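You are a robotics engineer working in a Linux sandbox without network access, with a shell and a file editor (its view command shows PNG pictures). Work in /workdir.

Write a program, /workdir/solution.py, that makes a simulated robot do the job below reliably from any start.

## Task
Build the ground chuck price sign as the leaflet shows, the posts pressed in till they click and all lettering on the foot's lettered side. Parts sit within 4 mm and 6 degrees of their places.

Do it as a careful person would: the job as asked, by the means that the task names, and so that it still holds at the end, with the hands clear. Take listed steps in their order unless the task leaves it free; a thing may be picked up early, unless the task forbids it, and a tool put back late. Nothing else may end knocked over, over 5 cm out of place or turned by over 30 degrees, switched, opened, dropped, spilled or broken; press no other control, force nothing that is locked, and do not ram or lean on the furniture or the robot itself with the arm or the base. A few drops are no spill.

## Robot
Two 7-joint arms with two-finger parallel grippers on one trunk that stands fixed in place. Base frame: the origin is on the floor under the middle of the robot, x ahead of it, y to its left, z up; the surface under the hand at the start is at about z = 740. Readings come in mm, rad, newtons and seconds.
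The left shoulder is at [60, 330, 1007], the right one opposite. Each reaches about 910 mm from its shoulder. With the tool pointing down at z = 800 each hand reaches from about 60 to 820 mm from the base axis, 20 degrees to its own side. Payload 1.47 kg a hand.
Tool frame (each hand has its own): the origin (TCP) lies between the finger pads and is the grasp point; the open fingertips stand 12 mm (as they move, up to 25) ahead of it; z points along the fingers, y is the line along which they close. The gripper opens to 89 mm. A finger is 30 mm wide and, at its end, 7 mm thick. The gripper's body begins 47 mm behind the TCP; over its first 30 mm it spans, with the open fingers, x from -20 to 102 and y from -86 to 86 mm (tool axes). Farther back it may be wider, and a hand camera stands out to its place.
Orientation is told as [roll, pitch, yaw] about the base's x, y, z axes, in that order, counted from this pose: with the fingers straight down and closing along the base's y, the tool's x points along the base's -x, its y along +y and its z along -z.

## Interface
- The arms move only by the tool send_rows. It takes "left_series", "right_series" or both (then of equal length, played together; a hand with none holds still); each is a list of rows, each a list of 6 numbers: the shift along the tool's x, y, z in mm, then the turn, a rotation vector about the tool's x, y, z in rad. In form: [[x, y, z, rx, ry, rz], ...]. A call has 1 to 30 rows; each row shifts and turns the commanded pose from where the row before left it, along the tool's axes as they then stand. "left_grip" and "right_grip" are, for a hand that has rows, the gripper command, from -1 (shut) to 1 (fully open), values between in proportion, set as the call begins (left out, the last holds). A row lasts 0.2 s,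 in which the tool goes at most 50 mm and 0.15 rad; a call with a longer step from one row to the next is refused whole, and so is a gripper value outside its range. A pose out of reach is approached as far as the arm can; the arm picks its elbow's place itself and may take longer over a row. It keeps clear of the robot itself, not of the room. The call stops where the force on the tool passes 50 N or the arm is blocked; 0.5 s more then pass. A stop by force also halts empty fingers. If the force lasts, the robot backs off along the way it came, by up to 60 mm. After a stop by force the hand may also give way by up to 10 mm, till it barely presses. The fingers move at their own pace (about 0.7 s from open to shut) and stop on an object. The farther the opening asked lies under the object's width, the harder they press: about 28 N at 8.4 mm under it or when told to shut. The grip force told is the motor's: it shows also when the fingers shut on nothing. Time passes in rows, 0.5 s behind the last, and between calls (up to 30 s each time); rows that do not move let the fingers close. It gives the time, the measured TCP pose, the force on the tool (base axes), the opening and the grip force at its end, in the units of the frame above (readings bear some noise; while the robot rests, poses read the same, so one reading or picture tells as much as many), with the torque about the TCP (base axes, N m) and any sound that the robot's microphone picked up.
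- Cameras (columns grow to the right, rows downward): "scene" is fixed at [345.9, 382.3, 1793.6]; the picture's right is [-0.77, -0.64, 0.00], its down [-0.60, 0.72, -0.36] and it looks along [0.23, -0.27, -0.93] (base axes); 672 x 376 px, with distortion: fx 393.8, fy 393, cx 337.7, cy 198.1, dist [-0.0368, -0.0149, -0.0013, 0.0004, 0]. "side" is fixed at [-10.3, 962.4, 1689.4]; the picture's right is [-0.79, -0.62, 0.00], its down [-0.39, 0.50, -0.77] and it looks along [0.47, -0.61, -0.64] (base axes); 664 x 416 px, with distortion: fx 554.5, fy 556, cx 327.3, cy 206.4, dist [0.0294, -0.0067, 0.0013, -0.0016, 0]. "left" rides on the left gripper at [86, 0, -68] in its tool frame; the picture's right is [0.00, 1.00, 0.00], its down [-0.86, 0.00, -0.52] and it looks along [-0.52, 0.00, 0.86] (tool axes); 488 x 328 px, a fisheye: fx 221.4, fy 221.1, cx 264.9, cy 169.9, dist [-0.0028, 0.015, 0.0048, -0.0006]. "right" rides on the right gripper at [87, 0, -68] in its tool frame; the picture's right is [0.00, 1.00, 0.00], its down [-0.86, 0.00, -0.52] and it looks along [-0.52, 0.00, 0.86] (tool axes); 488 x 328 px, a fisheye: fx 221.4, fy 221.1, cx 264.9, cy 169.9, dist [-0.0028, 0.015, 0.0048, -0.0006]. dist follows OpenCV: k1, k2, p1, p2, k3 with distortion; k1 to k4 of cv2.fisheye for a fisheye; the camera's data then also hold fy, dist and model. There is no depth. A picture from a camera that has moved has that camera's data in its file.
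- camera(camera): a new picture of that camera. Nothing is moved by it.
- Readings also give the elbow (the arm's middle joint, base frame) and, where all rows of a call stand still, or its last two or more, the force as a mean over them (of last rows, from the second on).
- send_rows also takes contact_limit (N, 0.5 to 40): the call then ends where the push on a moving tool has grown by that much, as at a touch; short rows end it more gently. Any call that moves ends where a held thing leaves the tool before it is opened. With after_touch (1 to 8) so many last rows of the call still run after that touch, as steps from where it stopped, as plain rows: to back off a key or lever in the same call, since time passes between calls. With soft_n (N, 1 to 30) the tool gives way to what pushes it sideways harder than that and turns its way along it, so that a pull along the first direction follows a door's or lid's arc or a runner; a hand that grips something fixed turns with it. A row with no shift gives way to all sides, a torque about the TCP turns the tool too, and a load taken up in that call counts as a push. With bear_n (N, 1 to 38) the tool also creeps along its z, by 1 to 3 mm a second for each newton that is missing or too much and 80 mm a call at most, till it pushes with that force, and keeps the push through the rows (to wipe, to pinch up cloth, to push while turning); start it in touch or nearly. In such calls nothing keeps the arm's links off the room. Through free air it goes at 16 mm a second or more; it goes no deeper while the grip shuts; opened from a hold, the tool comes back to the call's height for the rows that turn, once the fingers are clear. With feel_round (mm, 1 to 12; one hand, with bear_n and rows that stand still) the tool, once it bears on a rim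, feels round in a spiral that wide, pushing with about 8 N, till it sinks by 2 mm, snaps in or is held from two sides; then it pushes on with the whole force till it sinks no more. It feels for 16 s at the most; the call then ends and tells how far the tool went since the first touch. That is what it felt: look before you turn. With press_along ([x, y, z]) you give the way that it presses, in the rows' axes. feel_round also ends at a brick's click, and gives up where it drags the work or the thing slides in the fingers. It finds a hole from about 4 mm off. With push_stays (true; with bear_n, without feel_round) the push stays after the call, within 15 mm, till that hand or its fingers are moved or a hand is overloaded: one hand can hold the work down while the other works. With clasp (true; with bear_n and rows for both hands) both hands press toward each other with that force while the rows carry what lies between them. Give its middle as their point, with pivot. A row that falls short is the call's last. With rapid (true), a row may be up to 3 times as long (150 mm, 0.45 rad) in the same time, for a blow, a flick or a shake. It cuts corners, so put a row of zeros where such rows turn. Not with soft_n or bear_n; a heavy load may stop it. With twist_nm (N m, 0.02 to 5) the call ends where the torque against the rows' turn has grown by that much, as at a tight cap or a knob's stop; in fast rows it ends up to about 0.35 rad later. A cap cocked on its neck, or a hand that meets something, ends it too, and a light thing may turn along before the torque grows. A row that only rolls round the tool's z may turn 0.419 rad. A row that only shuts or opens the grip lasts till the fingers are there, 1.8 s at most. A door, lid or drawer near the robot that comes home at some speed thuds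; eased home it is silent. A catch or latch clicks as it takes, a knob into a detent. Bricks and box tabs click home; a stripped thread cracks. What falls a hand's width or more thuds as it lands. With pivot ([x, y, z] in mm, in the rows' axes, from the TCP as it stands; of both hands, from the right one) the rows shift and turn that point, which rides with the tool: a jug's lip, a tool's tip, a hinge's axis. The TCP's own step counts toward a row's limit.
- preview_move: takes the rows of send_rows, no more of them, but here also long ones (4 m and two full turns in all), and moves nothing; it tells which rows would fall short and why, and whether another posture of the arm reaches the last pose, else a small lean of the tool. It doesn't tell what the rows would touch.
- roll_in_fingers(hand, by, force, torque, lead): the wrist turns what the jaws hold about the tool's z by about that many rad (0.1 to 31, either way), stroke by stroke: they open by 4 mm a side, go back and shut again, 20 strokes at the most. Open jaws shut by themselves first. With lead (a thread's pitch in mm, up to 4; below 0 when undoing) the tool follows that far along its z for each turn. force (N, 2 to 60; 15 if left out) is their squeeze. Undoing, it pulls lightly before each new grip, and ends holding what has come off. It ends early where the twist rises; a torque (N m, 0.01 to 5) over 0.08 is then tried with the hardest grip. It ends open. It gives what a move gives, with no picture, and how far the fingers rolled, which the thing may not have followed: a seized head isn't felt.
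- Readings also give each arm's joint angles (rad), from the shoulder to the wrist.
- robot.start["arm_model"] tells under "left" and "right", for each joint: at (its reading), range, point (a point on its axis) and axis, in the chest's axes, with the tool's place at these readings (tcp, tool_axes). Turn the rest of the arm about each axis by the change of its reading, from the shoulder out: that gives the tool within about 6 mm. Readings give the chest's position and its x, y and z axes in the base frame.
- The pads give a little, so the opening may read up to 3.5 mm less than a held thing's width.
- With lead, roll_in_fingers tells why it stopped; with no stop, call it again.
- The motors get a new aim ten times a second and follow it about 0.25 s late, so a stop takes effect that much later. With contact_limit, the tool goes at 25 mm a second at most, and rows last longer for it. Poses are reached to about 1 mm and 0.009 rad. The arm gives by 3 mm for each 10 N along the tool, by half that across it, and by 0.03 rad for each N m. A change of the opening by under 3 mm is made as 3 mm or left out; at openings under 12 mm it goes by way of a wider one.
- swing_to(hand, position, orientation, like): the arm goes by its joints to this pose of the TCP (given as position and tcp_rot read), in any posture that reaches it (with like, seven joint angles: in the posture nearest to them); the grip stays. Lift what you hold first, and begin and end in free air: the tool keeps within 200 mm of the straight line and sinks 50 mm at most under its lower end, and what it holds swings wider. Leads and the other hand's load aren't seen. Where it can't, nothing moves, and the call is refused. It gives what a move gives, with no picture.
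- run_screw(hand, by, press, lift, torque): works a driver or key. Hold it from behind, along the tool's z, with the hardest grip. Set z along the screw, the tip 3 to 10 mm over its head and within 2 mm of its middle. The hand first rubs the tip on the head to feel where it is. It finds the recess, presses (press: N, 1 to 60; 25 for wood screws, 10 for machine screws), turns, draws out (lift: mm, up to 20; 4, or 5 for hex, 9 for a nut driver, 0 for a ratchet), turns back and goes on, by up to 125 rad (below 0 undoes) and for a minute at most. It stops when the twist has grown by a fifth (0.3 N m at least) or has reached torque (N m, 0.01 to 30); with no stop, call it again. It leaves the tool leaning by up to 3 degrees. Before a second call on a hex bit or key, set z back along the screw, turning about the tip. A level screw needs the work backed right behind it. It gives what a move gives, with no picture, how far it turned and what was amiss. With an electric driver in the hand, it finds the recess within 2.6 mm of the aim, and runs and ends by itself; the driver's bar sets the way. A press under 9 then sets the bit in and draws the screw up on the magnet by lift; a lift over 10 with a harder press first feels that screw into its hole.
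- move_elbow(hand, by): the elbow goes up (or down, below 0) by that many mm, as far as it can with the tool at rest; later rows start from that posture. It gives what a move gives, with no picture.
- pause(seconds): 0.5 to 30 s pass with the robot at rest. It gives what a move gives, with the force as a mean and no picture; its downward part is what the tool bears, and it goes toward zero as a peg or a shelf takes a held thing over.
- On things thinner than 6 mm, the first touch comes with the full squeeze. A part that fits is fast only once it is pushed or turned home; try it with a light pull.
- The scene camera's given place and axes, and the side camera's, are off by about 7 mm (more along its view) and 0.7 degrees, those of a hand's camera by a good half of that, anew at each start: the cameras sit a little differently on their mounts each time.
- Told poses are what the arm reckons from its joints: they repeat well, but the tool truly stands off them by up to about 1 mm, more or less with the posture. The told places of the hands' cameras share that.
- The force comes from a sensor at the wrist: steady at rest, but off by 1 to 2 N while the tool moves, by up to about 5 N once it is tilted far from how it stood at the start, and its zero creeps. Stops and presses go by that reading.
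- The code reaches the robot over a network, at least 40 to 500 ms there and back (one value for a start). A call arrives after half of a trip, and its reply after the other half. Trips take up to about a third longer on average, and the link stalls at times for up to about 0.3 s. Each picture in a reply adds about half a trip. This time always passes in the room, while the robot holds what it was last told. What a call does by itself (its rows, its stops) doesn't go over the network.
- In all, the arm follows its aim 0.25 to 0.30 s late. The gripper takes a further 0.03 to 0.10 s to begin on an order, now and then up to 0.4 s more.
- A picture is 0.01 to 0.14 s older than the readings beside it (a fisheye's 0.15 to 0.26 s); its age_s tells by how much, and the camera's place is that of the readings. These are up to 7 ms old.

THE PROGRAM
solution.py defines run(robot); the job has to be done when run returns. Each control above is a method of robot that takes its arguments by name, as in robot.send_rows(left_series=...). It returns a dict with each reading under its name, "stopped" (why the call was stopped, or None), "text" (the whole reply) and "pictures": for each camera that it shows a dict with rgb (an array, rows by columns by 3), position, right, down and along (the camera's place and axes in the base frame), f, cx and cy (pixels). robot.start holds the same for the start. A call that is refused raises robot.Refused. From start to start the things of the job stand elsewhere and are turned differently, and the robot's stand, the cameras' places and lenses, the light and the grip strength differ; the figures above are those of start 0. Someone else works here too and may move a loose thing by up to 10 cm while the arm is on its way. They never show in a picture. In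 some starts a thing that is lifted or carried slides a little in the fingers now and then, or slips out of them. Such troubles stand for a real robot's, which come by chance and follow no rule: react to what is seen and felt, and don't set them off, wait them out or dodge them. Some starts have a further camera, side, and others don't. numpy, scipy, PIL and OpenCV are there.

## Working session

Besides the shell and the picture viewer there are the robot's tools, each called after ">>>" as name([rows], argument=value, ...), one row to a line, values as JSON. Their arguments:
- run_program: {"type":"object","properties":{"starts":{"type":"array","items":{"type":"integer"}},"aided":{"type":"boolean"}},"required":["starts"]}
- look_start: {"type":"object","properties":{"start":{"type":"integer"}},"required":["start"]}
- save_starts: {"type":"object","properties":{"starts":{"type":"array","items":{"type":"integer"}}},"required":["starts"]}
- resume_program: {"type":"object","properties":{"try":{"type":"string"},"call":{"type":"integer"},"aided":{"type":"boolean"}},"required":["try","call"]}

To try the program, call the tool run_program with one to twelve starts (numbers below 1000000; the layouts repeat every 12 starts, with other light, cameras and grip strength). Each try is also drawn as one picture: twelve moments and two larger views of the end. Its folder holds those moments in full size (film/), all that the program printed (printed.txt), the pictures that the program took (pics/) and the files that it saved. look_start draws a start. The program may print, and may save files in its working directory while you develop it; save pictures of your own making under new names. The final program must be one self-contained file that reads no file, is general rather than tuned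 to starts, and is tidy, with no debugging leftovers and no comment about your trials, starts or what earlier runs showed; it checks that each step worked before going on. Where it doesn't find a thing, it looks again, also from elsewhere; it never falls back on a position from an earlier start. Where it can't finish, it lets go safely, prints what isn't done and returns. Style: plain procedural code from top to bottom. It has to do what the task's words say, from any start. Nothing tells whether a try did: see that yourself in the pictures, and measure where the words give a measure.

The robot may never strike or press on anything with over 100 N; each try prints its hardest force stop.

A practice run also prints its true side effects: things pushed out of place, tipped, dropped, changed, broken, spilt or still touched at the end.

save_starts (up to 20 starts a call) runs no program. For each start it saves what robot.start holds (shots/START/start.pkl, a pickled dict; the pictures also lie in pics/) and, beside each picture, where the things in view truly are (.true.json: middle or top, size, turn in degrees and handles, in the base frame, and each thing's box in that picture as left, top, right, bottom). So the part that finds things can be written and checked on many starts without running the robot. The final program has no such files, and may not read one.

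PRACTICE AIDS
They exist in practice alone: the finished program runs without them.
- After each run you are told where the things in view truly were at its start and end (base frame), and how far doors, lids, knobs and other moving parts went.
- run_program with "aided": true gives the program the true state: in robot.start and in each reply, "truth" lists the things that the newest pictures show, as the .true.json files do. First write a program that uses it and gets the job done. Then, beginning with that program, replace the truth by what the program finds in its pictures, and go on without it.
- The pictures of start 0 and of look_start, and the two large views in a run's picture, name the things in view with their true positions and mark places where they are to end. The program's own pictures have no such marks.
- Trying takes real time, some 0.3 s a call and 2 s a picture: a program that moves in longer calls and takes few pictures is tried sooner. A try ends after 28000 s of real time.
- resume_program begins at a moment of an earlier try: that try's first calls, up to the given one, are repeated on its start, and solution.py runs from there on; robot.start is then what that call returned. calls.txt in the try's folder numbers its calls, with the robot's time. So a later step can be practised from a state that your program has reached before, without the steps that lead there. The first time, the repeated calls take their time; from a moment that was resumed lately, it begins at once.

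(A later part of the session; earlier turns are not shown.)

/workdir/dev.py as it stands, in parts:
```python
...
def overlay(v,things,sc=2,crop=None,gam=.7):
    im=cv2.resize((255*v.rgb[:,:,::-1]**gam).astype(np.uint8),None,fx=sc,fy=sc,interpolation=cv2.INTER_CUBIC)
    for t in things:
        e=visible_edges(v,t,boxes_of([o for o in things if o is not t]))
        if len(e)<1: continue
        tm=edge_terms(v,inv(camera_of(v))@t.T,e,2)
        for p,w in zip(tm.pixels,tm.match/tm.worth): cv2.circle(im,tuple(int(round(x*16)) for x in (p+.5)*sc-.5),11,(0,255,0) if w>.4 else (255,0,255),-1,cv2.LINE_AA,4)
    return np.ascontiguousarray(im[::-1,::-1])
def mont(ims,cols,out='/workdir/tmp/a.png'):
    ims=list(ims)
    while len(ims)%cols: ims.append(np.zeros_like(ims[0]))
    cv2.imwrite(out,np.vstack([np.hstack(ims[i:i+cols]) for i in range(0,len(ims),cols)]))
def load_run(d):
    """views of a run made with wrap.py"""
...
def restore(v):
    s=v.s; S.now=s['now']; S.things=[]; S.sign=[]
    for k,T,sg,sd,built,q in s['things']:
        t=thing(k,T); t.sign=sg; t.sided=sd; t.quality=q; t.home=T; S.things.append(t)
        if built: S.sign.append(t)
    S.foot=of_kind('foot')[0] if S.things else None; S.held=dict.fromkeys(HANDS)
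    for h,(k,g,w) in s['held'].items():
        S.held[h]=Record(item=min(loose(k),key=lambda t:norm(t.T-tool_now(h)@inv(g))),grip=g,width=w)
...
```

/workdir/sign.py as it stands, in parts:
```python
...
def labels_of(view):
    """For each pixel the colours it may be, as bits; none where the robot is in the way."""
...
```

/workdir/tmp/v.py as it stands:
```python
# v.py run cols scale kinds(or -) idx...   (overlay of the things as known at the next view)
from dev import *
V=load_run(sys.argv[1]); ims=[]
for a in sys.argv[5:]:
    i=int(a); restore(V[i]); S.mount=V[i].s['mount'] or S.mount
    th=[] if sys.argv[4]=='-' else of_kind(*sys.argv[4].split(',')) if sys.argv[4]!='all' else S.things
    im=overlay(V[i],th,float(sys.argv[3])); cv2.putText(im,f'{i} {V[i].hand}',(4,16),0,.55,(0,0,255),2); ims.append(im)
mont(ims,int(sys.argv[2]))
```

>>> run_program(starts=[30,31,32,33,34,35], aided=true)

```text
start 30: the program ran to its end; ended at 1991 s after 1091 calls; force stops 0; side effects: none; picture: runs/016_start30/film.png
truly, at the start (base frame, mm): price rail middle [670.0, 564.0, 751.0], turned 82.0 degrees; dollar tile middle [386.0, -45.0, 746.0], turned -111.0 degrees; figure three tile middle [731.0, 68.0, 746.0], turned -173.0 degrees; point tile middle [482.0, 255.0, 746.0], turned -171.0 degrees; figure nine tile middle [523.0, 133.0, 746.0], turned -9.0 degrees; figure eight tile middle [628.0, -337.0, 746.0], turned -76.0 degrees; ground chuck panel middle [592.0, 535.0, 774.0], turned -94.0 degrees; cross bar middle [739.0, 444.0, 755.0], turned -85.0 degrees; offer flag middle [723.0, 192.0, 777.0], turned -103.0 degrees; grooved post middle [763.0, -53.0, 828.0], turned -92.0 degrees; grooved post middle [761.0, -113.0, 828.0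], turned -92.0 degrees; ground round panel middle [508.0, 530.0, 774.0], turned -90.0 degrees; panel holder middle [508.0, 530.0, 748.0], turned -90.0 degrees; figure four tile middle [508.0, -134.0, 781.0], turned -80.0 degrees; panel holder middle [592.0, 535.0, 748.0], turned -94.0 degrees; tile holder middle [514.0, -165.0, 750.0], turned -80.0 degrees
truly, at the end (base frame, mm): price rail middle [608.0, 200.0, 787.0], turned -90.0 degrees; dollar tile middle [608.0, 278.0, 818.0], turned -90.0 degrees; figure three tile middle [608.0, 239.0, 818.0], turned -90.0 degrees; point tile middle [608.0, 201.0, 818.0], turned -90.0 degrees; figure nine tile middle [608.0, 162.0, 818.0], turned -90.0 degrees; figure eight tile middle [609.0, 123.0, 818.0], turned -89.0 degrees; ground chuck panel middle [608.0, 201.0, 876.0], turned -90.0 degrees; cross bar middle [608.0, 201.0, 918.0], turned -90.0 degrees; offer flag middle [609.0, 200.0, 949.0], turned -90.0 degrees; grooved post middle [608.0, 315.0, 835.0], turned -90.0 degrees; grooved post middle [608.0, 85.0, 835.0], turned -90.0 degrees; ground round panel middle [508.0, 530.0, 774.0], turned -90.0 degrees; panel holder middle [508.0, 530.0, 748.0], turned -90.0 degrees; panel holder middle [592.0, 535.0, 748.0], turned -94.0 degrees
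inject post [ 765.  -60. 1025.]
Setback: the post slipped out of the right hand.
Setback: the post is not in its seat.
Setback: the post has moved.
Setback: the rail is not in its seat.
Setback: the right hand missed the tile.
Setback: the right hand missed the tile.
Setback: the right hand missed the tile.
Setback: the tile has moved.
inject panel [599. 537. 952.]
Setback: the panel slipped out of the left hand.
Setback: the panel is not in its seat.
Not sure: not seen in its seat: bar.
calls 1091 pics 219 real 1679 cpu 99 built 12

start 31: the program ran to its end; ended at 1892 s after 1084 calls; force stops 0; side effects: none; picture: runs/016_start31/film.png
truly, at the start (base frame, mm): price rail middle [679.0, 275.0, 751.0], turned -84.0 degrees; dollar tile middle [461.0, -58.0, 746.0], turned -129.0 degrees; figure three tile middle [374.0, -109.0, 746.0], turned 27.0 degrees; point tile middle [361.0, -344.0, 746.0], turned 124.0 degrees; figure nine tile middle [716.0, -60.0, 746.0], turned -167.0 degrees; figure eight tile middle [702.0, -247.0, 746.0], turned 3.0 degrees; ground chuck panel middle [608.0, 356.0, 774.0], turned -87.0 degrees; cross bar middle [734.0, 300.0, 755.0], turned -87.0 degrees; offer flag middle [722.0, 59.0, 777.0], turned -96.0 degrees; grooved post middle [844.0, -182.0, 828.0], turned -108.0 degrees; grooved post middle [826.0, -239.0, 828.0], turned -108.0 degrees; figure four tile middle [528.0, -298.0, 781.0], turned -90.0 degrees; ground round panel middle [508.0, 330.0, 774.0], turned -90.0 degrees; panel holder middle [508.0, 330.0, 748.0], turned -90.0 degrees; tile holder middle [528.0, -330.0, 750.0], turned -90.0 degrees; figure seven tile middle [633.0, -298.0, 781.0], turned -90.0 degrees
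truly, at the end (base frame, mm): price rail middle [608.0, 0.0, 787.0], turned -90.0 degrees; dollar tile middle [609.0, 78.0, 818.0], turned -90.0 degrees; figure three tile middle [609.0, 39.0, 818.0], turned -90.0 degrees; point tile middle [609.0, -1.0, 818.0], turned -90.0 degrees; figure nine tile middle [609.0, -40.0, 818.0], turned -90.0 degrees; figure eight tile middle [609.0, -78.0, 818.0], turned -90.0 degrees; ground chuck panel middle [608.0, -1.0, 876.0], turned -90.0 degrees; cross bar middle [608.0, 0.0, 918.0], turned -90.0 degrees; offer flag middle [608.0, 0.0, 949.0], turned -90.0 degrees; grooved post middle [608.0, -115.0, 835.0], turned -90.0 degrees; grooved post middle [608.0, 115.0, 835.0], turned -90.0 degrees; figure six tile middle [528.0, -426.0, 780.0], turned -90.0 degrees; ground round panel middle [508.0, 330.0, 774.0], turned -90.0 degrees; panel holder middle [508.0, 330.0, 748.0], turned -90.0 degrees; figure four tile middle [528.0, -298.0, 781.0], turned -90.0 degrees; tile holder middle [528.0, -330.0, 750.0], turned -90.0 degrees
inject rail [688. 259. 930.]
Setback: the rail slipped out of the left hand.
Setback: the rail is not in its seat.
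Setback: the tile has slid in the fingers.
Setback: the panel has slid in the fingers.
inject flag [711. -12. 983.]
Setback: the flag slipped out of the left hand.
Setback: the flag slipped out of the right hand.
The sign is built.
calls 1084 pics 223 real 1623 cpu 91 built 12

start 32: the program ran to its end; ended at 2178 s after 1153 calls; force stops 0; side effects: none; picture: runs/016_start32/film.png
truly, at the start (base frame, mm): price rail middle [671.0, 350.0, 751.0], turned -85.0 degrees; dollar tile middle [449.0, -221.0, 746.0], turned -23.0 degrees; figure three tile middle [608.0, -460.0, 746.0], turned 121.0 degrees; point tile middle [886.0, -160.0, 746.0], turned 22.0 degrees; figure nine tile middle [481.0, 90.0, 746.0], turned 146.0 degrees; figure eight tile middle [467.0, -319.0, 754.0], turned 64.0 degrees; ground chuck panel middle [592.0, 390.0, 774.0], turned -97.0 degrees; cross bar middle [765.0, 381.0, 755.0], turned 97.0 degrees; offer flag middle [755.0, 64.0, 777.0], turned -65.0 degrees; grooved post middle [724.0, -158.0, 828.0], turned -96.0 degrees; grooved post middle [718.0, -217.0, 828.0], turned -96.0 degrees; figure four tile middle [528.0, -248.0, 781.0], turned -90.0 degrees; figure seven tile middle [633.0, -248.0, 781.0], turned -90.0 degrees; tile holder middle [528.0, -280.0, 750.0], turned -90.0 degrees; tile holder middle [633.0, -280.0, 750.0], turned -90.0 degrees; figure six tile middle [528.0, -376.0, 780.0], turned -90.0 degrees
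truly, at the end (base frame, mm): price rail middle [608.0, 51.0, 787.0], turned -90.0 degrees; dollar tile middle [609.0, 129.0, 818.0], turned -90.0 degrees; figure three tile middle [609.0, 90.0, 818.0], turned -90.0 degrees; point tile middle [609.0, 51.0, 818.0], turned -90.0 degrees; figure nine tile middle [609.0, 12.0, 818.0], turned -90.0 degrees; figure eight tile middle [609.0, -28.0, 818.0], turned -90.0 degrees; ground chuck panel middle [608.0, 51.0, 876.0], turned -90.0 degrees; cross bar middle [608.0, 50.0, 918.0], turned 90.0 degrees; offer flag middle [608.0, 51.0, 949.0], turned -90.0 degrees; grooved post middle [608.0, 165.0, 835.0], turned -90.0 degrees; grooved post middle [608.0, -65.0, 835.0], turned -89.0 degrees; ground round panel middle [508.0, 380.0, 774.0], turned -90.0 degrees; figure six tile middle [528.0, -376.0, 780.0], turned -90.0 degrees; panel holder middle [508.0, 380.0, 748.0], turned -90.0 degrees; panel holder middle [591.0, 390.0, 748.0], turned -97.0 degrees
Setback: no hand can reach the tile.
Setback: no hand can reach the tile.
Setback: no hand can reach the tile.
Setback: the left hand missed the rail.
Setback: the rail has moved.
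inject bar [ 634.   76. 1038.]
Setback: the bar slipped out of the left hand.
Setback: the bar is not in its seat.
Setback: the left hand missed the bar.
Setback: the left hand missed the bar.
Setback: the left hand missed the bar.
Setback: the left hand missed the bar.
inject flag [ 426.  -17. 1012.]
Setback: the flag slipped out of the left hand.
The sign is built.
calls 1153 pics 220 real 1819 cpu 120 built 12

start 33: the program ran to its end; ended at 1819 s after 1106 calls; force stops 0; side effects: none; picture: runs/016_start33/film.png
truly, at the start (base frame, mm): price rail middle [682.0, 355.0, 751.0], turned -90.0 degrees; dollar tile middle [714.0, -49.0, 746.0], turned -88.0 degrees; figure three tile middle [909.0, -189.0, 746.0], turned 159.0 degrees; point tile middle [426.0, 34.0, 746.0], turned 96.0 degrees; figure nine tile middle [420.0, -73.0, 746.0], turned 172.0 degrees; figure eight tile middle [498.0, -36.0, 746.0], turned -63.0 degrees; ground chuck panel middle [614.0, 330.0, 774.0], turned -94.0 degrees; cross bar middle [747.0, 417.0, 755.0], turned -83.0 degrees; offer flag middle [732.0, 91.0, 777.0], turned -100.0 degrees; grooved post middle [726.0, -276.0, 828.0], turned -84.0 degrees; grooved post middle [733.0, -336.0, 828.0], turned -84.0 degrees; figure four tile middle [528.0, -298.0, 781.0], turned -90.0 degrees; figure seven tile middle [633.0, -298.0, 781.0], turned -90.0 degrees; ground round panel middle [508.0, 330.0, 774.0], turned -90.0 degrees; tile holder middle [528.0, -330.0, 750.0], turned -90.0 degrees; panel holder middle [508.0, 330.0, 748.0], turned -90.0 degrees
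truly, at the end (base frame, mm): price rail middle [682.0, 355.0, 751.0], turned -90.0 degrees; dollar tile middle [381.0, 152.0, 746.0], turned -90.0 degrees; figure three tile middle [379.0, -201.0, 746.0], turned 90.0 degrees; point tile middle [426.0, 34.0, 746.0], turned 96.0 degrees; figure nine tile middle [420.0, -73.0, 746.0], turned 172.0 degrees; figure eight tile middle [498.0, -36.0, 746.0], turned -63.0 degrees; ground chuck panel middle [614.0, 330.0, 774.0], turned -94.0 degrees; cross bar middle [747.0, 417.0, 755.0], turned -83.0 degrees; offer flag middle [732.0, 91.0, 777.0], turned -100.0 degrees; grooved post middle [749.0, -150.0, 752.0], turned 78.0 degrees; grooved post middle [608.0, 115.0, 835.0], turned 90.0 degrees; figure six tile middle [528.0, -426.0, 780.0], turned -90.0 degrees; ground round panel middle [508.0, 330.0, 774.0], turned -90.0 degrees; panel holder middle [508.0, 330.0, 748.0], turned -90.0 degrees; figure four tile middle [528.0, -298.0, 781.0], turned -90.0 degrees; tile holder middle [528.0, -330.0, 750.0], turned -90.0 degrees
inject post [ 726. -254.  963.]
Setback: the post slipped out of the right hand.
Setback: the post is not in its seat.
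Setback: the post has moved.
Setback: the post is not where it was.
Setback: the post is not where it was.
Setback: the post is not where it was.
Setback: the post is not where it was.
Setback: the post has moved.
Setback: the post has moved.
Setback: the post has moved.
Setback: the post has moved.
Setback: the post has moved.
Setback: the post has moved.
Setback: the post has moved.
Setback: the post has moved.
Setback: the post has moved.
Setback: the post has moved.
Setback: the post has moved.
Setback: the post has moved.
Setback: the post has moved.
Setback: the post has moved.
Setback: the post has moved.
Setback: the post has moved.
Setback: the post has moved.
Setback: the left hand missed the post.
Setback: the left hand missed the post.
Setback: the post has moved.
Setback: the post has moved.
Setback: the post has moved.
Setback: the post has moved.
Setback: the post has moved.
Setback: the post has moved.
Setback: the post has moved.
Setback: the post has moved.
Not done: post, rail, tile, panel, bar, flag
calls 1106 pics 221 real 1466 cpu 195 built 2

start 34: the program ran to its end; ended at 1691 s after 1096 calls; force stops 0; side effects: none; picture: runs/016_start34/film.png
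truly, at the start (base frame, mm): price rail middle [695.0, 331.0, 751.0], turned -95.0 degrees; dollar tile middle [515.0, -543.0, 746.0], turned -113.0 degrees; figure three tile middle [339.0, -83.0, 746.0], turned 33.0 degrees; point tile middle [858.0, -182.0, 746.0], turned 175.0 degrees; figure nine tile middle [481.0, -127.0, 746.0], turned 83.0 degrees; figure eight tile middle [718.0, -146.0, 746.0], turned 136.0 degrees; ground chuck panel middle [611.0, 301.0, 774.0], turned -99.0 degrees; cross bar middle [755.0, 375.0, 755.0], turned 92.0 degrees; offer flag middle [760.0, 37.0, 777.0], turned -109.0 degrees; grooved post middle [707.0, -291.0, 828.0], turned -82.0 degrees; grooved post middle [715.0, -350.0, 828.0], turned -82.0 degrees; figure four tile middle [528.0, -298.0, 781.0], turned -90.0 degrees; tile holder middle [528.0, -330.0, 750.0], turned -90.0 degrees; figure seven tile middle [633.0, -298.0, 781.0], turned -90.0 degrees; figure six tile middle [528.0, -426.0, 780.0], turned -90.0 degrees; sign foot middle [608.0, 0.0, 758.0], turned -90.0 degrees
truly, at the end (base frame, mm): price rail middle [611.0, -1.0, 787.0], turned -88.0 degrees; dollar tile middle [609.0, 78.0, 818.0], turned -89.0 degrees; figure three tile middle [610.0, 38.0, 818.0], turned -89.0 degrees; point tile middle [611.0, 0.0, 818.0], turned -89.0 degrees; figure nine tile middle [612.0, -39.0, 818.0], turned -89.0 degrees; figure eight tile middle [613.0, -78.0, 818.0], turned -89.0 degrees; ground chuck panel middle [613.0, -1.0, 876.0], turned -87.0 degrees; cross bar middle [610.0, 1.0, 918.0], turned 91.0 degrees; offer flag middle [611.0, 0.0, 949.0], turned -89.0 degrees; grooved post middle [608.0, 115.0, 835.0], turned 90.0 degrees; grooved post middle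 [599.0, -196.0, 770.0], turned -28.0 degrees; figure six tile middle [528.0, -426.0, 780.0], turned -90.0 degrees; ground round panel middle [508.0, 330.0, 774.0], turned -90.0 degrees; panel holder middle [508.0, 330.0, 748.0], turned -90.0 degrees; figure four tile middle [528.0, -298.0, 781.0], turned -90.0 degrees; tile holder middle [528.0, -330.0, 750.0], turned -90.0 degrees
Setback: the post slipped out of the right hand.
Setback: the post is not in its seat.
Setback: the post did not click.
Setback: the post did not click.
Not sure: a post was pressed as hard as the hand may, but no click was heard.
inject rail [692. 303. 994.]
Setback: the rail slipped out of the left hand.
Setback: the rail is not in its seat.
Setback: the rail has slid in the fingers.
inject tile [500. -65. 986.]
Setback: the tile slipped out of the right hand.
Setback: the tile is not in its seat.
Not sure: not seen in its seat: post.
calls 1096 pics 221 real 1533 cpu 100 built 12

start 35: the program ran to its end; ended at 2187 s after 1268 calls; force stops 0; side effects: none; picture: runs/016_start35/film.png
truly, at the start (base frame, mm): price rail middle [676.0, 470.0, 751.0], turned 97.0 degrees; dollar tile middle [471.0, 242.0, 746.0], turned -145.0 degrees; figure three tile middle [592.0, -22.0, 746.0], turned 85.0 degrees; point tile middle [455.0, 27.0, 746.0], turned 74.0 degrees; figure nine tile middle [579.0, -149.0, 746.0], turned 166.0 degrees; figure eight tile middle [432.0, -199.0, 746.0], turned -42.0 degrees; ground chuck panel middle [593.0, 464.0, 774.0], turned -91.0 degrees; cross bar middle [754.0, 454.0, 755.0], turned -88.0 degrees; offer flag middle [727.0, 169.0, 777.0], turned -114.0 degrees; grooved post middle [819.0, -16.0, 828.0], turned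 -98.0 degrees; grooved post middle [811.0, -76.0, 828.0], turned -98.0 degrees; ground round panel middle [508.0, 480.0, 774.0], turned -90.0 degrees; figure four tile middle [528.0, -148.0, 781.0], turned -90.0 degrees; panel holder middle [508.0, 480.0, 748.0], turned -90.0 degrees; panel holder middle [593.0, 464.0, 748.0], turned -91.0 degrees; tile holder middle [528.0, -180.0, 750.0], turned -90.0 degrees
truly, at the end (base frame, mm): price rail middle [608.0, 149.0, 787.0], turned -90.0 degrees; dollar tile middle [608.0, 227.0, 818.0], turned -91.0 degrees; figure three tile middle [608.0, 188.0, 818.0], turned -90.0 degrees; point tile middle [608.0, 150.0, 818.0], turned -90.0 degrees; figure nine tile middle [607.0, 110.0, 818.0], turned -91.0 degrees; figure eight tile middle [607.0, 71.0, 818.0], turned -90.0 degrees; ground chuck panel middle [607.0, 149.0, 876.0], turned -90.0 degrees; cross bar middle [607.0, 150.0, 918.0], turned -90.0 degrees; offer flag middle [607.0, 150.0, 949.0], turned -90.0 degrees; grooved post middle [607.0, 35.0, 835.0], turned -90.0 degrees; grooved post middle [608.0, 265.0, 835.0], turned -90.0 degrees; ground round panel middle [508.0, 480.0, 774.0], turned -90.0 degrees; panel holder middle [508.0, 480.0, 748.0], turned -90.0 degrees; panel holder middle [592.0, 464.0, 748.0], turned -91.0 degrees; figure six tile middle [528.0, -276.0, 780.0], turned -90.0 degrees
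Setback: the right hand missed the tile.
Setback: the right hand missed the tile.
inject panel [594. 463. 884.]
Setback: the panel slipped out of the left hand.
Setback: the panel is not in its seat.
inject flag [726. 144. 883.]
Setback: the flag slipped out of the left hand.
Setback: the flag is not where it was.
The sign is built.
calls 1268 pics 234 real 1853 cpu 116 built 12
```

```bash
cd /workdir; W=170 ./lgs 016_start34 "post slipped" 48
```

```text
174 < put_in SETBACK the post slipped out of the right hand
175 > check_seat <post [610 -115 897] q0.50> .
180  seat? post False q0.18 [-0.52 1.19 -1.13 0.64 0.95 0.08]
193  seat? post False q0.06 [-0.04 -2.98 -2.31 -2.08 -0.17 0.13]
194 < check_seat SETBACK the post is not in its seat
250  < take_stock {}
251  stock foot:0.56 leaflet:0.62 panel:0.81 panel holder:0.80 spare panel:0.92 panel holder:0.87 flag:0.79 flag holder:0.83 tile:0.81 tile:0.80 tile:0.72 tile:0.85 tile:
252 > examine <post [534 -108 758] q0.67>
261  < settle 0.75 <post [534 -108 759] q0.75>
263  truth grooved post est-true [-0.34 -0.27 0.28] yaw 38.0 tilt 96 est yaw 37.9 tilt 83.1
264 < plan_pick {cost=2.78 hand=right width=24.00 spare=14.00} <post [534 -108 759] q0.75>
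265 > pick_up <post [534 -108 759] q0.75> {cost=2.78 hand=right width=24.00 spare=14.00}
275 > put_in right {cost=0.45 spare=14.00}
285  < measure_held 0.55
286  truth grooved post est-true [0.18 -0.14 3.09] yaw 91.0 tilt 179 est yaw 89.8 tilt 0.5
293  < measure_held 0.60
294  truth grooved post est-true [-0.6 -0.09 2.21] yaw 91.0 tilt 180 est yaw 90.4 tilt 0.6
300 > check_seat <post [609 -114 837] q0.75> .
305  seat? post True q0.61 [0.24 0.35 -0.37 -0.19 0.11 -0.55]
307 > press_home <post [608 -115 834] q0.75>
318 < press_home SETBACK the post did not click
319 > press_home <post [608 -115 834] q0.75>
330 < press_home SETBACK the post did not click
331 > press_home <post [608 -115 834] q0.75>
347 > examine <rail [695 330 751] q0.85>
357  < settle 0.80 <rail [695 330 751] q0.80>
358  ink rail ['0.405 d0.62 s1.00', None] rail
360  truth price rail est-true [0.43 -0.01 -0.] yaw -95.0 tilt 0 est yaw -94.9 tilt 0.0
361 < plan_pick {cost=0.98 hand=left width=18.00 spare=14.00} <rail rail [695 330 751] q0.80>
362 > pick_up <rail rail [695 330 751] q0.80> {cost=0.98 hand=left width=18.00 spare=14.00}
371 > put_in left {cost=0.21 spare=14.00}
372  INJECT drop rail [692, 302, 994]
374 < put_in SETBACK the rail slipped out of the left hand
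375 > check_seat <rail rail [691 306 968] q0.80> .
379  seat? rail False q0.00 [-0. 0. 0. 0. 0. -0.]
391  seat? rail False q0.17 [1.68 1.72 47.91 0.54 -0.28 -0.86]
392 < check_seat SETBACK the rail is not in its seat
450  < take_stock {}
451  stock foot:0.59 leaflet:0.62 panel:0.81 panel holder:0.80 spare panel:0.92 panel holder:0.87 flag:0.79 flag holder:0.83 tile:0.81 tile:0.80 tile:0.72 tile:0.85 tile:
452 > examine <rail [722 295 751] q0.75>
463  < settle 0.85 <rail [723 296 751] q0.85>
464  ink rail ['0.438 d0.54 s1.00', None] rail
466  truth price rail est-true [0.21 0.07 -0.] yaw -84.0 tilt 0 est yaw -83.6 tilt 0.0
467 < plan_pick {cost=3.44 hand=left width=18.00 spare=7} <rail rail [723 296 751] q0.85>
468 > pick_up <rail rail [723 296 751] q0.85> {cost=3.44 hand=left width=18.00 spare=7}
478 > put_in left {cost=0.24 spare=14.00}
488  < measure_held 0.58
489  truth price rail est-true [-0.22 0.97 0.1] yaw -90.0 tilt 0 est yaw -90.1 tilt 0.1
```

```bash
cd /workdir && W=150 ./lgs 016_start33 "post slipped" 75
```

```text
153 < put_in SETBACK the post slipped out of the right hand
154 > check_seat <post [728 -253 896] q0.55> .
158  seat? post False q0.00 [0. 0. -0. -0. 0. -0.]
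170  seat? post False q0.27 [0.21 -4.37 23.17 -1.67 -0.27 0.13]
171 < check_seat SETBACK the post is not in its seat
221  < take_stock {}
222  stock foot:0.69 leaflet:0.60 panel:0.63 panel holder:0.78 spare panel:0.79 panel holder:0.83 flag:0.72 flag holder:0.83 tile:0.77 tile:0.80 tile:
223 > examine <post [733 -335 828] q0.67>
228  < settle 0.48 <post [731 -336 828] q0.48>
230  truth grooved post est-true [-1.06 -0.13 0.43] yaw -84.0 tilt 0 est yaw 95.8 tilt 0.1
231 < plan_pick {cost=0.36 hand=right width=18.00 spare=14.00} <post [731 -336 828] q0.48>
232 > pick_up <post [731 -336 828] q0.48> {cost=0.36 hand=right width=18.00 spare=14.00}
241 > put_in right {cost=0.46 spare=14.00}
255  < measure_held 0.74
256  truth grooved post est-true [1.22 0.53 0.37] yaw 90.0 tilt 0 est yaw -90.3 tilt 0.3
263  < measure_held 0.76
264  truth grooved post est-true [1.39 0.28 -0.42] yaw 90.0 tilt 0 est yaw -90.2 tilt 0.1
270 > check_seat <post [609 116 835] q0.48> .
275  seat? post True q0.70 [-0.52 -0.45 -0.14 0.08 0.06 0.35]
277 > press_home <post [609 115 834] q0.48>
293 > examine <post [816 434 765] q0.45>
302  < settle 0.40 <post [817 435 763] q0.40>
305  < settle 0.40 <post [817 435 763] q0.40>
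311  < settle 0.36 <post [818 435 762] q0.36>
315  < settle 0.30 <post [818 435 762] q0.30>
317  truth grooved post est-true [210 320 -72.22] yaw 90.0 tilt 0 est yaw 4.9 tilt 91.6
318 < plan_pick {cost=4.63 hand=left width=18.00 spare=14.00} <post [818 435 762] q0.30>
319 > pick_up <post [818 435 762] q0.30> {cost=4.63 hand=left width=18.00 spare=14.00}
323 < pick_up SETBACK the post has moved
325 > examine <post [818 435 762] q0.30>
334  < settle 0.40 <post [818 435 762] q0.40>
337  < settle 0.38 <post [818 435 763] q0.38>
343  < settle 0.36 <post [819 435 762] q0.36>
347  < settle 0.29 <post [819 435 762] q0.36>
348 < examine SETBACK the post is not where it was
399  < take_stock {}
400  stock foot:0.74 leaflet:0.60 panel:0.63 panel holder:0.78 spare panel:0.79 panel holder:0.83 flag:0.72 flag holder:0.83 tile:0.77 tile:0.80 tile:
401 > examine <post [894 534 823] q0.62>
409  < settle 0.27 <post [894 534 823] q0.62>
410 < examine SETBACK the post is not where it was
463  < take_stock {}
464  stock foot:0.74 leaflet:0.60 panel:0.63 panel holder:0.78 spare panel:0.79 panel holder:0.83 flag:0.72 flag holder:0.83 tile:0.77 tile:0.80 tile:
465 > examine <post [902 -661 743] q0.43>
476  < settle 0.24 <post [902 -661 743] q0.43>
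479  < settle 0.22 <post [902 -661 743] q0.43>
480 < examine SETBACK the post is not where it was
533  < take_stock {}
534  stock foot:0.74 leaflet:0.60 panel:0.63 panel holder:0.78 spare panel:0.79 panel holder:0.83 flag:0.72 flag holder:0.83 tile:0.77 tile:0.80 tile:
535 > examine <post [815 446 766] q0.48>
544  < settle 0.24 <post [815 446 766] q0.48>
547  < settle 0.30 <post [817 448 763] q0.30>
553  < settle 0.26 <post [817 448 763] q0.30>
554 < examine SETBACK the post is not where it was
604  < take_stock {}
605  stock foot:0.74 leaflet:0.60 panel:0.63 panel holder:0.78 spare panel:0.79 panel holder:0.83 flag:0.72 flag holder:0.83 tile:0.77 tile:0.80 tile:
606 > examine <post [823 211 764] q0.51>
615  < settle 0.48 <post [829 211 758] q0.48>
617  truth grooved post est-true [221 96.07 -76.14] yaw 90.0 tilt 0 est yaw 9.2 tilt 92.9
618 < plan_pick {cost=8.21 hand=left width=18.00 spare=12} <post [829 211 758] q0.48>
619 > pick_up <post [829 211 758] q0.48> {cost=8.21 hand=left width=18.00 spare=12}
623 < pick_up SETBACK the post has moved
626 > examine <post [829 211 758] q0.48>
635  < settle 0.59 <post [830 211 759] q0.59>
637  truth grooved post est-true [222 96.52 -75.75] yaw 90.0 tilt 0 est yaw 10.8 tilt 93.6
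638 < plan_pick {cost=8.17 hand=left width=18.00 spare=12} <post [830 211 759] q0.59>
639 > pick_up <post [830 211 759] q0.59> {cost=8.17 hand=left width=18.00 spare=12}
643 < pick_up SETBACK the post has moved
646 > examine <post [830 211 759] q0.59>
655  < settle 0.54 <post [830 211 758] q0.54>
657  truth grooved post est-true [222 96.6 -76.09] yaw 90.0 tilt 0 est yaw 12.2 tilt 94.2
658 < plan_pick {cost=8.25 hand=left width=18.00 spare=12} <post [830 211 758] q0.54>
659 > pick_up <post [830 211 758] q0.54> {cost=8.25 hand=left width=18.00 spare=12}
663 < pick_up SETBACK the post has moved
666 > examine <post [830 211 758] q0.54>
677  < settle 0.59 <post [830 211 758] q0.59>
```

```bash
cd /workdir && ./lg 016_start33 171 240 | grep "@ view" | awk '{printf "%s%s ",$3,substr($4,1,1)}'; echo; ./lg 016_start33 293 400 | grep "@ view" | awk '{printf "%s%s ",$3,substr($4,1,1)}'; echo; ./lg 016_start33 606 625 | grep "@ view" | awk '{printf "%s%s ",$3,substr($4,1,1)}'; cat > tmp/q.py <<'E'
from dev import *
V=load_run('016_start33')
for v in V[28:50]:
    print(v.n,v.hand,v.s['tool'][:3,3].round(),[(t['centre'],t['yaw'],t['tilt']) for t in v.s['truth'] or [] if 'grooved' in t['name']])
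E
./py tmp/q.py
```

```text
31l 32l 33l 34l 35l 36l 37l 38l 39r 40r 41r 42r 43r 44r 45r 46r 47r 48r 49r 
56l 57l 58l 59l 60l 61l 62l 63l 64l 65l 66l 67l 68l 69l 70l 71l 72l 73l 74l 75r 76r 77r 78r 79r 80r 81r 82r 
140l 141l 142l 28 right [ 726. -254.  963.] [([749.0, -150.0, 752.0], 78.0, 90), ([733.0, -336.0, 828.0], -84.0, 0)]
29 left [546.  88. 937.] [([749.0, -150.0, 752.0], 78.0, 90), ([733.0, -336.0, 828.0], -84.0, 0)]
30 left [532.  88. 924.] [([749.0, -150.0, 752.0], 78.0, 90), ([733.0, -336.0, 828.0], -84.0, 0)]
31 left [ 400.    0. 1010.] [([749.0, -150.0, 752.0], 78.0, 90), ([733.0, -336.0, 828.0], -84.0, 0)]
32 left [ 400.  260. 1010.] [([749.0, -150.0, 752.0], 78.0, 90), ([733.0, -336.0, 828.0], -84.0, 0)]
33 left [ 420.  500. 1010.] [([749.0, -150.0, 752.0], 78.0, 90), ([733.0, -336.0, 828.0], -84.0, 0)]
34 left [ 620.  490. 1010.] [([749.0, -150.0, 752.0], 78.0, 90), ([733.0, -336.0, 828.0], -84.0, 0)]
35 left [ 621.  260. 1010.] [([749.0, -150.0, 752.0], 78.0, 90), ([733.0, -336.0, 828.0], -84.0, 0)]
36 left [ 620.   50. 1010.] [([749.0, -150.0, 752.0], 78.0, 90), ([733.0, -336.0, 828.0], -84.0, 0)]
37 left [ 680.   70. 1010.] [([749.0, -150.0, 752.0], 78.0, 90), ([733.0, -336.0, 828.0], -84.0, 0)]
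38 left [ 700.  330. 1010.] [([749.0, -150.0, 752.0], 78.0, 90), ([733.0, -336.0, 828.0], -84.0, 0)]
39 right [ 401.   -2. 1010.] [([749.0, -150.0, 752.0], 78.0, 90), ([733.0, -336.0, 828.0], -84.0, 0)]
40 right [ 400. -262. 1010.] [([749.0, -150.0, 752.0], 78.0, 90), ([733.0, -336.0, 828.0], -84.0, 0)]
41 right [ 420. -500. 1010.] [([749.0, -150.0, 752.0], 78.0, 90), ([733.0, -336.0, 828.0], -84.0, 0)]
42 right [ 620. -490. 1010.] [([749.0, -150.0, 752.0], 78.0, 90), ([733.0, -336.0, 828.0], -84.0, 0)]
43 right [ 620. -260. 1010.] [([749.0, -150.0, 752.0], 78.0, 90), ([733.0, -336.0, 828.0], -84.0, 0)]
44 right [ 620.  -51. 1010.] [([749.0, -150.0, 752.0], 78.0, 90), ([733.0, -336.0, 828.0], -84.0, 0)]
45 right [ 680.  -70. 1010.] [([749.0, -150.0, 752.0], 78.0, 90), ([733.0, -336.0, 828.0], -84.0, 0)]
46 right [ 700. -330. 1010.] [([749.0, -150.0, 752.0], 78.0, 90), ([733.0, -336.0, 828.0], -84.0, 0)]
47 right [ 705. -410. 1002.] [([749.0, -150.0, 752.0], 78.0, 90), ([733.0, -336.0, 828.0], -84.0, 0)]
48 right [ 705. -344. 1020.] [([749.0, -150.0, 752.0], 78.0, 90), ([733.0, -336.0, 828.0], -84.0, 0)]
49 right [ 732. -336.  964.] [([749.0, -150.0, 752.0], 78.0, 90), ([733.0, -336.0, 828.0], -84.0, 0)]
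```

```bash
cd /workdir && ./py tmp/v.py 016_start33 3 1.1 post 44 45 46 56 140 142
```

```text
(no output)
```

View /workdir/tmp/a.png

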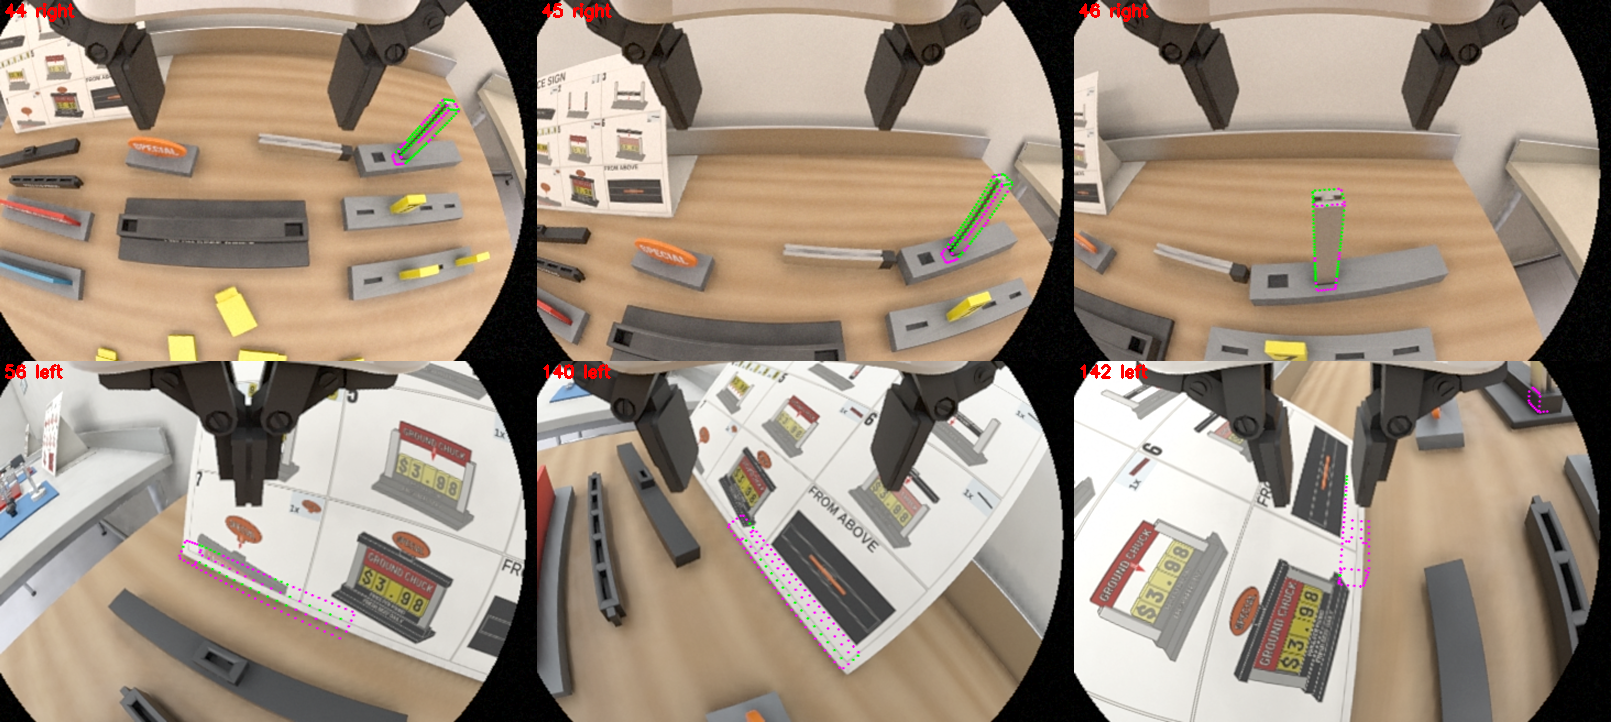

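```bash
cd /workdir && cat > tmp/q.py <<'E'
from dev import *
PAL=np.array([(60,120,180),(0,0,0),(128,128,128),(255,255,255),(0,255,255),(0,128,255),(0,0,255),(255,0,0)])
ims=[]
for run,idx in (('016_start33',(44,46)),('016_start34',(40,49)),('016_start30',(40,48)),('015_start28',(85,88))):
    V=load_run(run)
    for i in idx:
        v=V[i]; restore(v); L=labels_of(v); im=np.full(L.shape+(3,),(255,0,255),np.uint8)
        for k in (0,3,2,1,4,5,6,7): im[L&(1<<k)>0]=PAL[k]
        print(run,i,[(t['centre'],t['yaw'],t['tilt']) for t in v.s['truth'] or [] if 'grooved' in t['name']])
        ims+=[overlay(v,[],.8),cv2.resize(im[::-1,::-1],None,fx=.8,fy=.8,interpolation=0)]
mont(ims,4)
E
./py tmp/q.py
```

```text
016_start33 44 [([749.0, -150.0, 752.0], 78.0, 90), ([733.0, -336.0, 828.0], -84.0, 0)]
016_start33 46 [([749.0, -150.0, 752.0], 78.0, 90), ([733.0, -336.0, 828.0], -84.0, 0)]
016_start34 40 [([608.0, 115.0, 835.0], 90.0, 0), ([535.0, -108.0, 759.0], 38.0, 96)]
016_start34 49 [([608.0, 115.0, 835.0], 90.0, 0), ([535.0, -108.0, 759.0], 38.0, 96)]
016_start30 40 [([763.0, -53.0, 829.0], -93.0, 0), ([760.0, -113.0, 828.0], -92.0, 0)]
016_start30 48 [([608.0, 316.0, 836.0], -90.0, 0), ([760.0, -113.0, 828.0], -92.0, 0)]
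015_start28 85 [([608.0, 115.0, 835.0], -90.0, 0), ([715.0, -312.0, 829.0], -94.0, 0)]
015_start28 88 [([608.0, 115.0, 835.0], -90.0, 0), ([715.0, -312.0, 829.0], -94.0, 0)]
```

View /workdir/tmp/a.png

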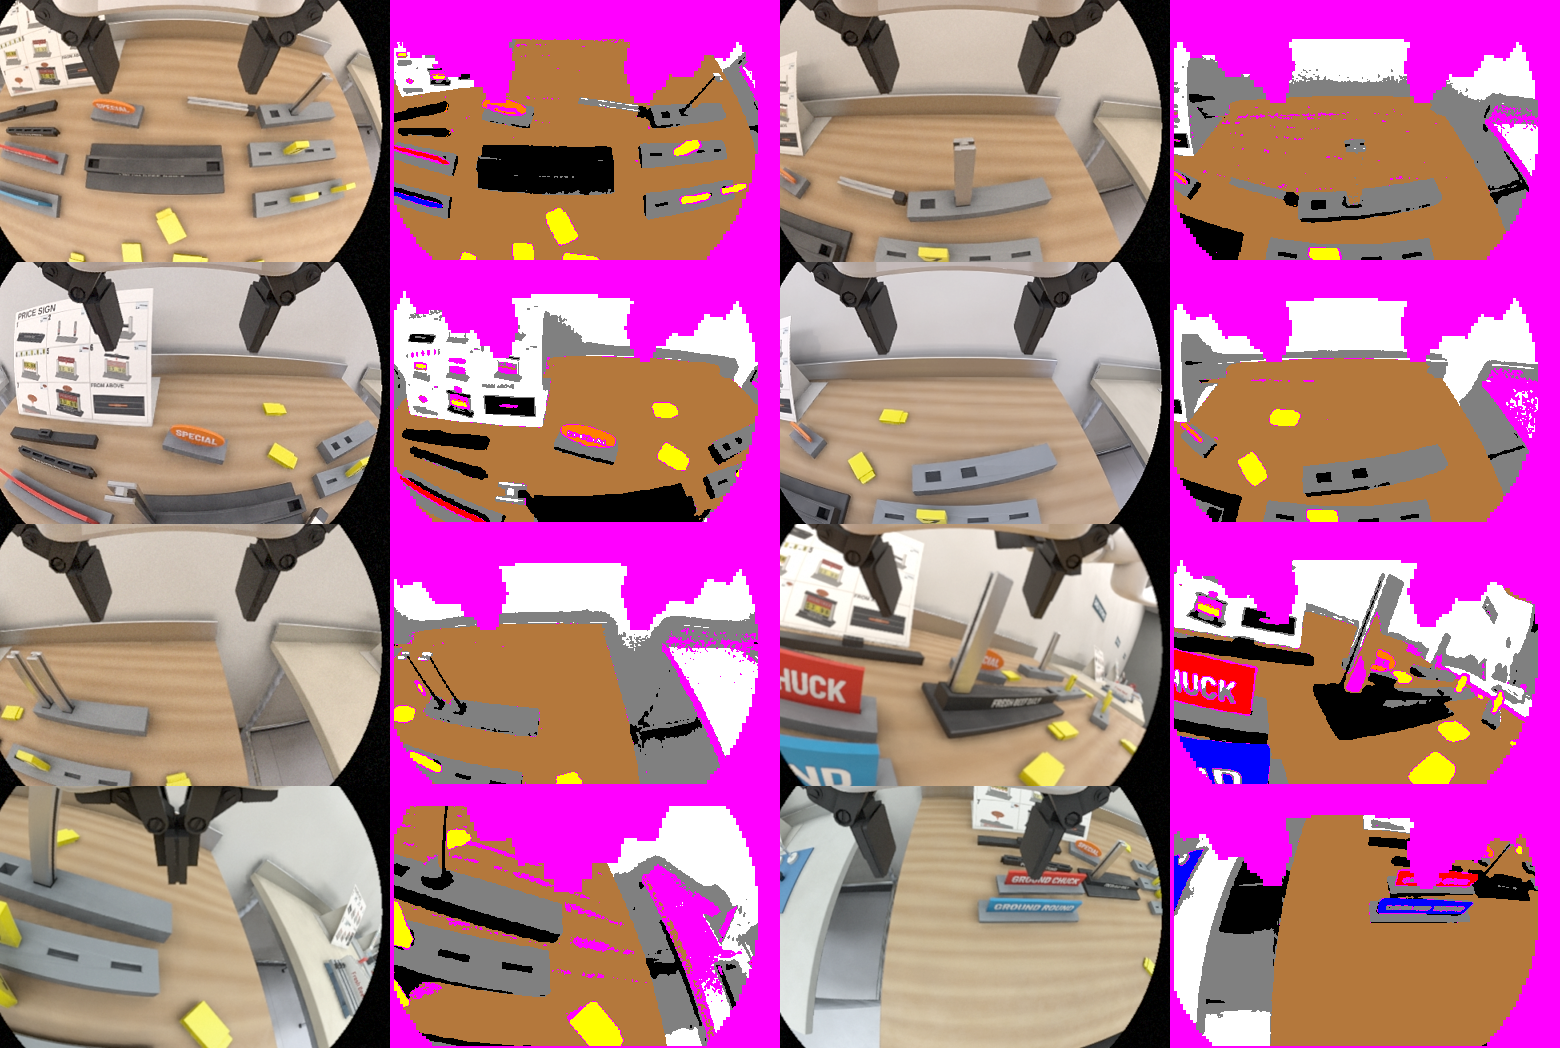

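```bash
cd /workdir && W=140 ./lgs 016_start32 "first_look" 50 | tail -44; echo; W=140 ./lgs 016_start32 "bar slipped" 50 | grep -v "settle"
```

```text
70  ink foot [None, None] None
73  ink foot ['0.459 d0.85 s1.00', None] foot
78 > examine <tile [885 -159 746] q0.76>
87  < settle 0.66 <tile [886 -160 746] q0.66>
88  ink tile ['0.010 d0.54 s1.00', None] None
90  truth point tile est-true [0.52 -0.05 -0.] yaw 22.0 tilt 90 est yaw 22.7 tilt 90.0
91 < plan_pick None <tile [886 -160 746] q0.66>
92 > drag <tile [886 -160 746] q0.66>
93 < drag SETBACK no hand can reach the tile
96 > examine <tile [886 -160 746] q0.66>
107  < settle 0.75 <tile [886 -159 746] q0.75>
108  ink tile [None, '0.008 d0.55 s1.00'] None
110  truth point tile est-true [0.44 0.19 -0.] yaw 22.0 tilt 90 est yaw 22.3 tilt 90.0
111 < plan_pick None <tile [886 -159 746] q0.75>
112 > drag <tile [886 -159 746] q0.75>
113 < drag SETBACK no hand can reach the tile
116 > examine <tile [886 -159 746] q0.75>
127  < settle 0.67 <tile [886 -159 746] q0.67>
128  ink tile [None, '0.003 d0.57 s1.00'] None
130  truth point tile est-true [0.56 0.08 -0.] yaw 22.0 tilt 90 est yaw 22.2 tilt 90.0
131 < plan_pick None <tile [886 -159 746] q0.67>
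132 > drag <tile [886 -159 746] q0.67>
133 < drag SETBACK no hand can reach the tile
136 > examine <post [724 -157 828] q0.54>
143  < settle 0.71 <post [724 -157 828] q0.71>
145  truth grooved post est-true [0.16 0.05 0.43] yaw -96.0 tilt 0 est yaw 84.0 tilt 0.1
146 < plan_pick {cost=0.61 hand=right width=18.00 spare=14.00} <post [724 -157 828] q0.71>
147 > pick_up <post [724 -157 828] q0.71> {cost=0.61 hand=right width=18.00 spare=14.00}
156 > put_in right {cost=0.10 spare=14.00}
166  < measure_held 0.71
167  truth grooved post est-true [0.49 0.07 -0.89] yaw -91.0 tilt 0 est yaw 89.4 tilt 0.4
174  < measure_held 0.73
175  truth grooved post est-true [0.94 0.11 -1.03] yaw -90.0 tilt 0 est yaw 90.3 tilt 0.5
181 > check_seat <post [608 166 835] q0.71> .
186  seat? post True q0.71 [-0. 0.88 1.3 0.34 0.35 -0.17]
188 > press_home <post [608 164 834] q0.71>
202 > examine <post [718 -217 828] q0.44>
207  < settle 0.62 <post [717 -217 828] q0.62>
209  truth grooved post est-true [-0.23 -0.26 0.4] yaw -96.0 tilt 0 est yaw 84.1 tilt 0.1
210 < plan_pick {cost=0.16 hand=right width=18.00 spare=14.00} <post [717 -217 828] q0.62>
211 > pick_up <post [717 -217 828] q0.62> {cost=0.16 hand=right width=18.00 spare=14.00}
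220 > put_in right {cost=0.08 spare=14.00}
231  < measure_held 0.70
232  truth grooved post est-true [0.39 -0.68 -0.11] yaw -90.0 tilt 0 est yaw 89.2 tilt 0.2

951 < put_in SETBACK the bar slipped out of the left hand
952 > check_seat <bar [634 76.31 1020] q0.46> .
957  seat? bar False q0.14 [0.5 0.31 -1.11 -3.54 0.18 -0.15]
969  seat? bar False q0.09 [-0.74 -1.13 18.31 -1.77 0.46 0.04]
970 < check_seat SETBACK the bar is not in its seat
1026  < take_stock {}
1027  stock foot:0.54 leaflet:0.59 panel holder:0.67 spare panel:0.88 panel holder:0.72 flag:0.78 tile:0.74 tile:0.83 tile:0.78 post holder:
1028 > examine <bar [710 78.59 753] q0.57>
1056  truth cross bar est-true [11.28 1.71 0.5] yaw 94.0 tilt 90 est yaw 94.2 tilt 90.0
1057 < plan_pick None <bar [710 79.71 753] q0.37>
1058 > drag <bar [710 79.71 753] q0.37>
1066 < drag None <bar [698 123 753] q0.37>
1069 > examine <bar [698 123 753] q0.37>
1080  truth cross bar est-true [11.23 1.79 2.24] yaw 95.0 tilt 90 est yaw 95.0 tilt 84.4
1081 < plan_pick {cost=6.70 hand=left width=30.00 spare=14.00} <bar [700 120 755] q0.50>
1082 > pick_up <bar [700 120 755] q0.50> {cost=6.70 hand=left width=30.00 spare=14.00}
1091 < pick_up SETBACK the left hand missed the bar
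1095 > examine <bar [700 120 755] q0.50>
1108  truth cross bar est-true [0.9 0.2 1.25] yaw 96.0 tilt 90 est yaw -83.3 tilt 95.3
1109 < plan_pick {cost=9.64 hand=left width=30.00 spare=12} <bar [705 121 754] q0.51>
1110 > pick_up <bar [705 121 754] q0.51> {cost=9.64 hand=left width=30.00 spare=12}
1119 < pick_up SETBACK the left hand missed the bar
1124 > examine <bar [705 121 754] q0.51>
1138  truth cross bar est-true [0.48 0.56 1.1] yaw 96.0 tilt 90 est yaw -83.2 tilt 95.3
1139 < plan_pick {cost=9.74 hand=left width=30.00 spare=12} <bar [705 121 754] q0.55>
1140 > pick_up <bar [705 121 754] q0.55> {cost=9.74 hand=left width=30.00 spare=12}
1148 < pick_up SETBACK the left hand missed the bar
1153 > examine <bar [705 121 754] q0.55>
1166  truth cross bar est-true [0.38 0.64 0.89] yaw 97.0 tilt 90 est yaw -83.2 tilt 95.3
1167 < plan_pick {cost=9.78 hand=left width=30.00 spare=12} <bar [705 121 753] q0.56>
1168 > pick_up <bar [705 121 753] q0.56> {cost=9.78 hand=left width=30.00 spare=12}
1176 < pick_up SETBACK the left hand missed the bar
1181 > examine <bar [705 121 753] q0.56>
1195  truth cross bar est-true [0.56 0.34 0.68] yaw 97.0 tilt 90 est yaw -83.2 tilt 95.3
1196 < plan_pick {cost=9.77 hand=left width=30.00 spare=12} <bar [705 121 753] q0.56>
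1197 > pick_up <bar [705 121 753] q0.56> {cost=9.77 hand=left width=30.00 spare=12}
1206 < plan_handover {width=27.00}
1207 > hand_over left {width=27.00}
1216  < measure_held 0.60
1217  truth cross bar est-true [0.37 0.88 -0.28] yaw 180 tilt 66 est yaw -0.2 tilt 69.1
```

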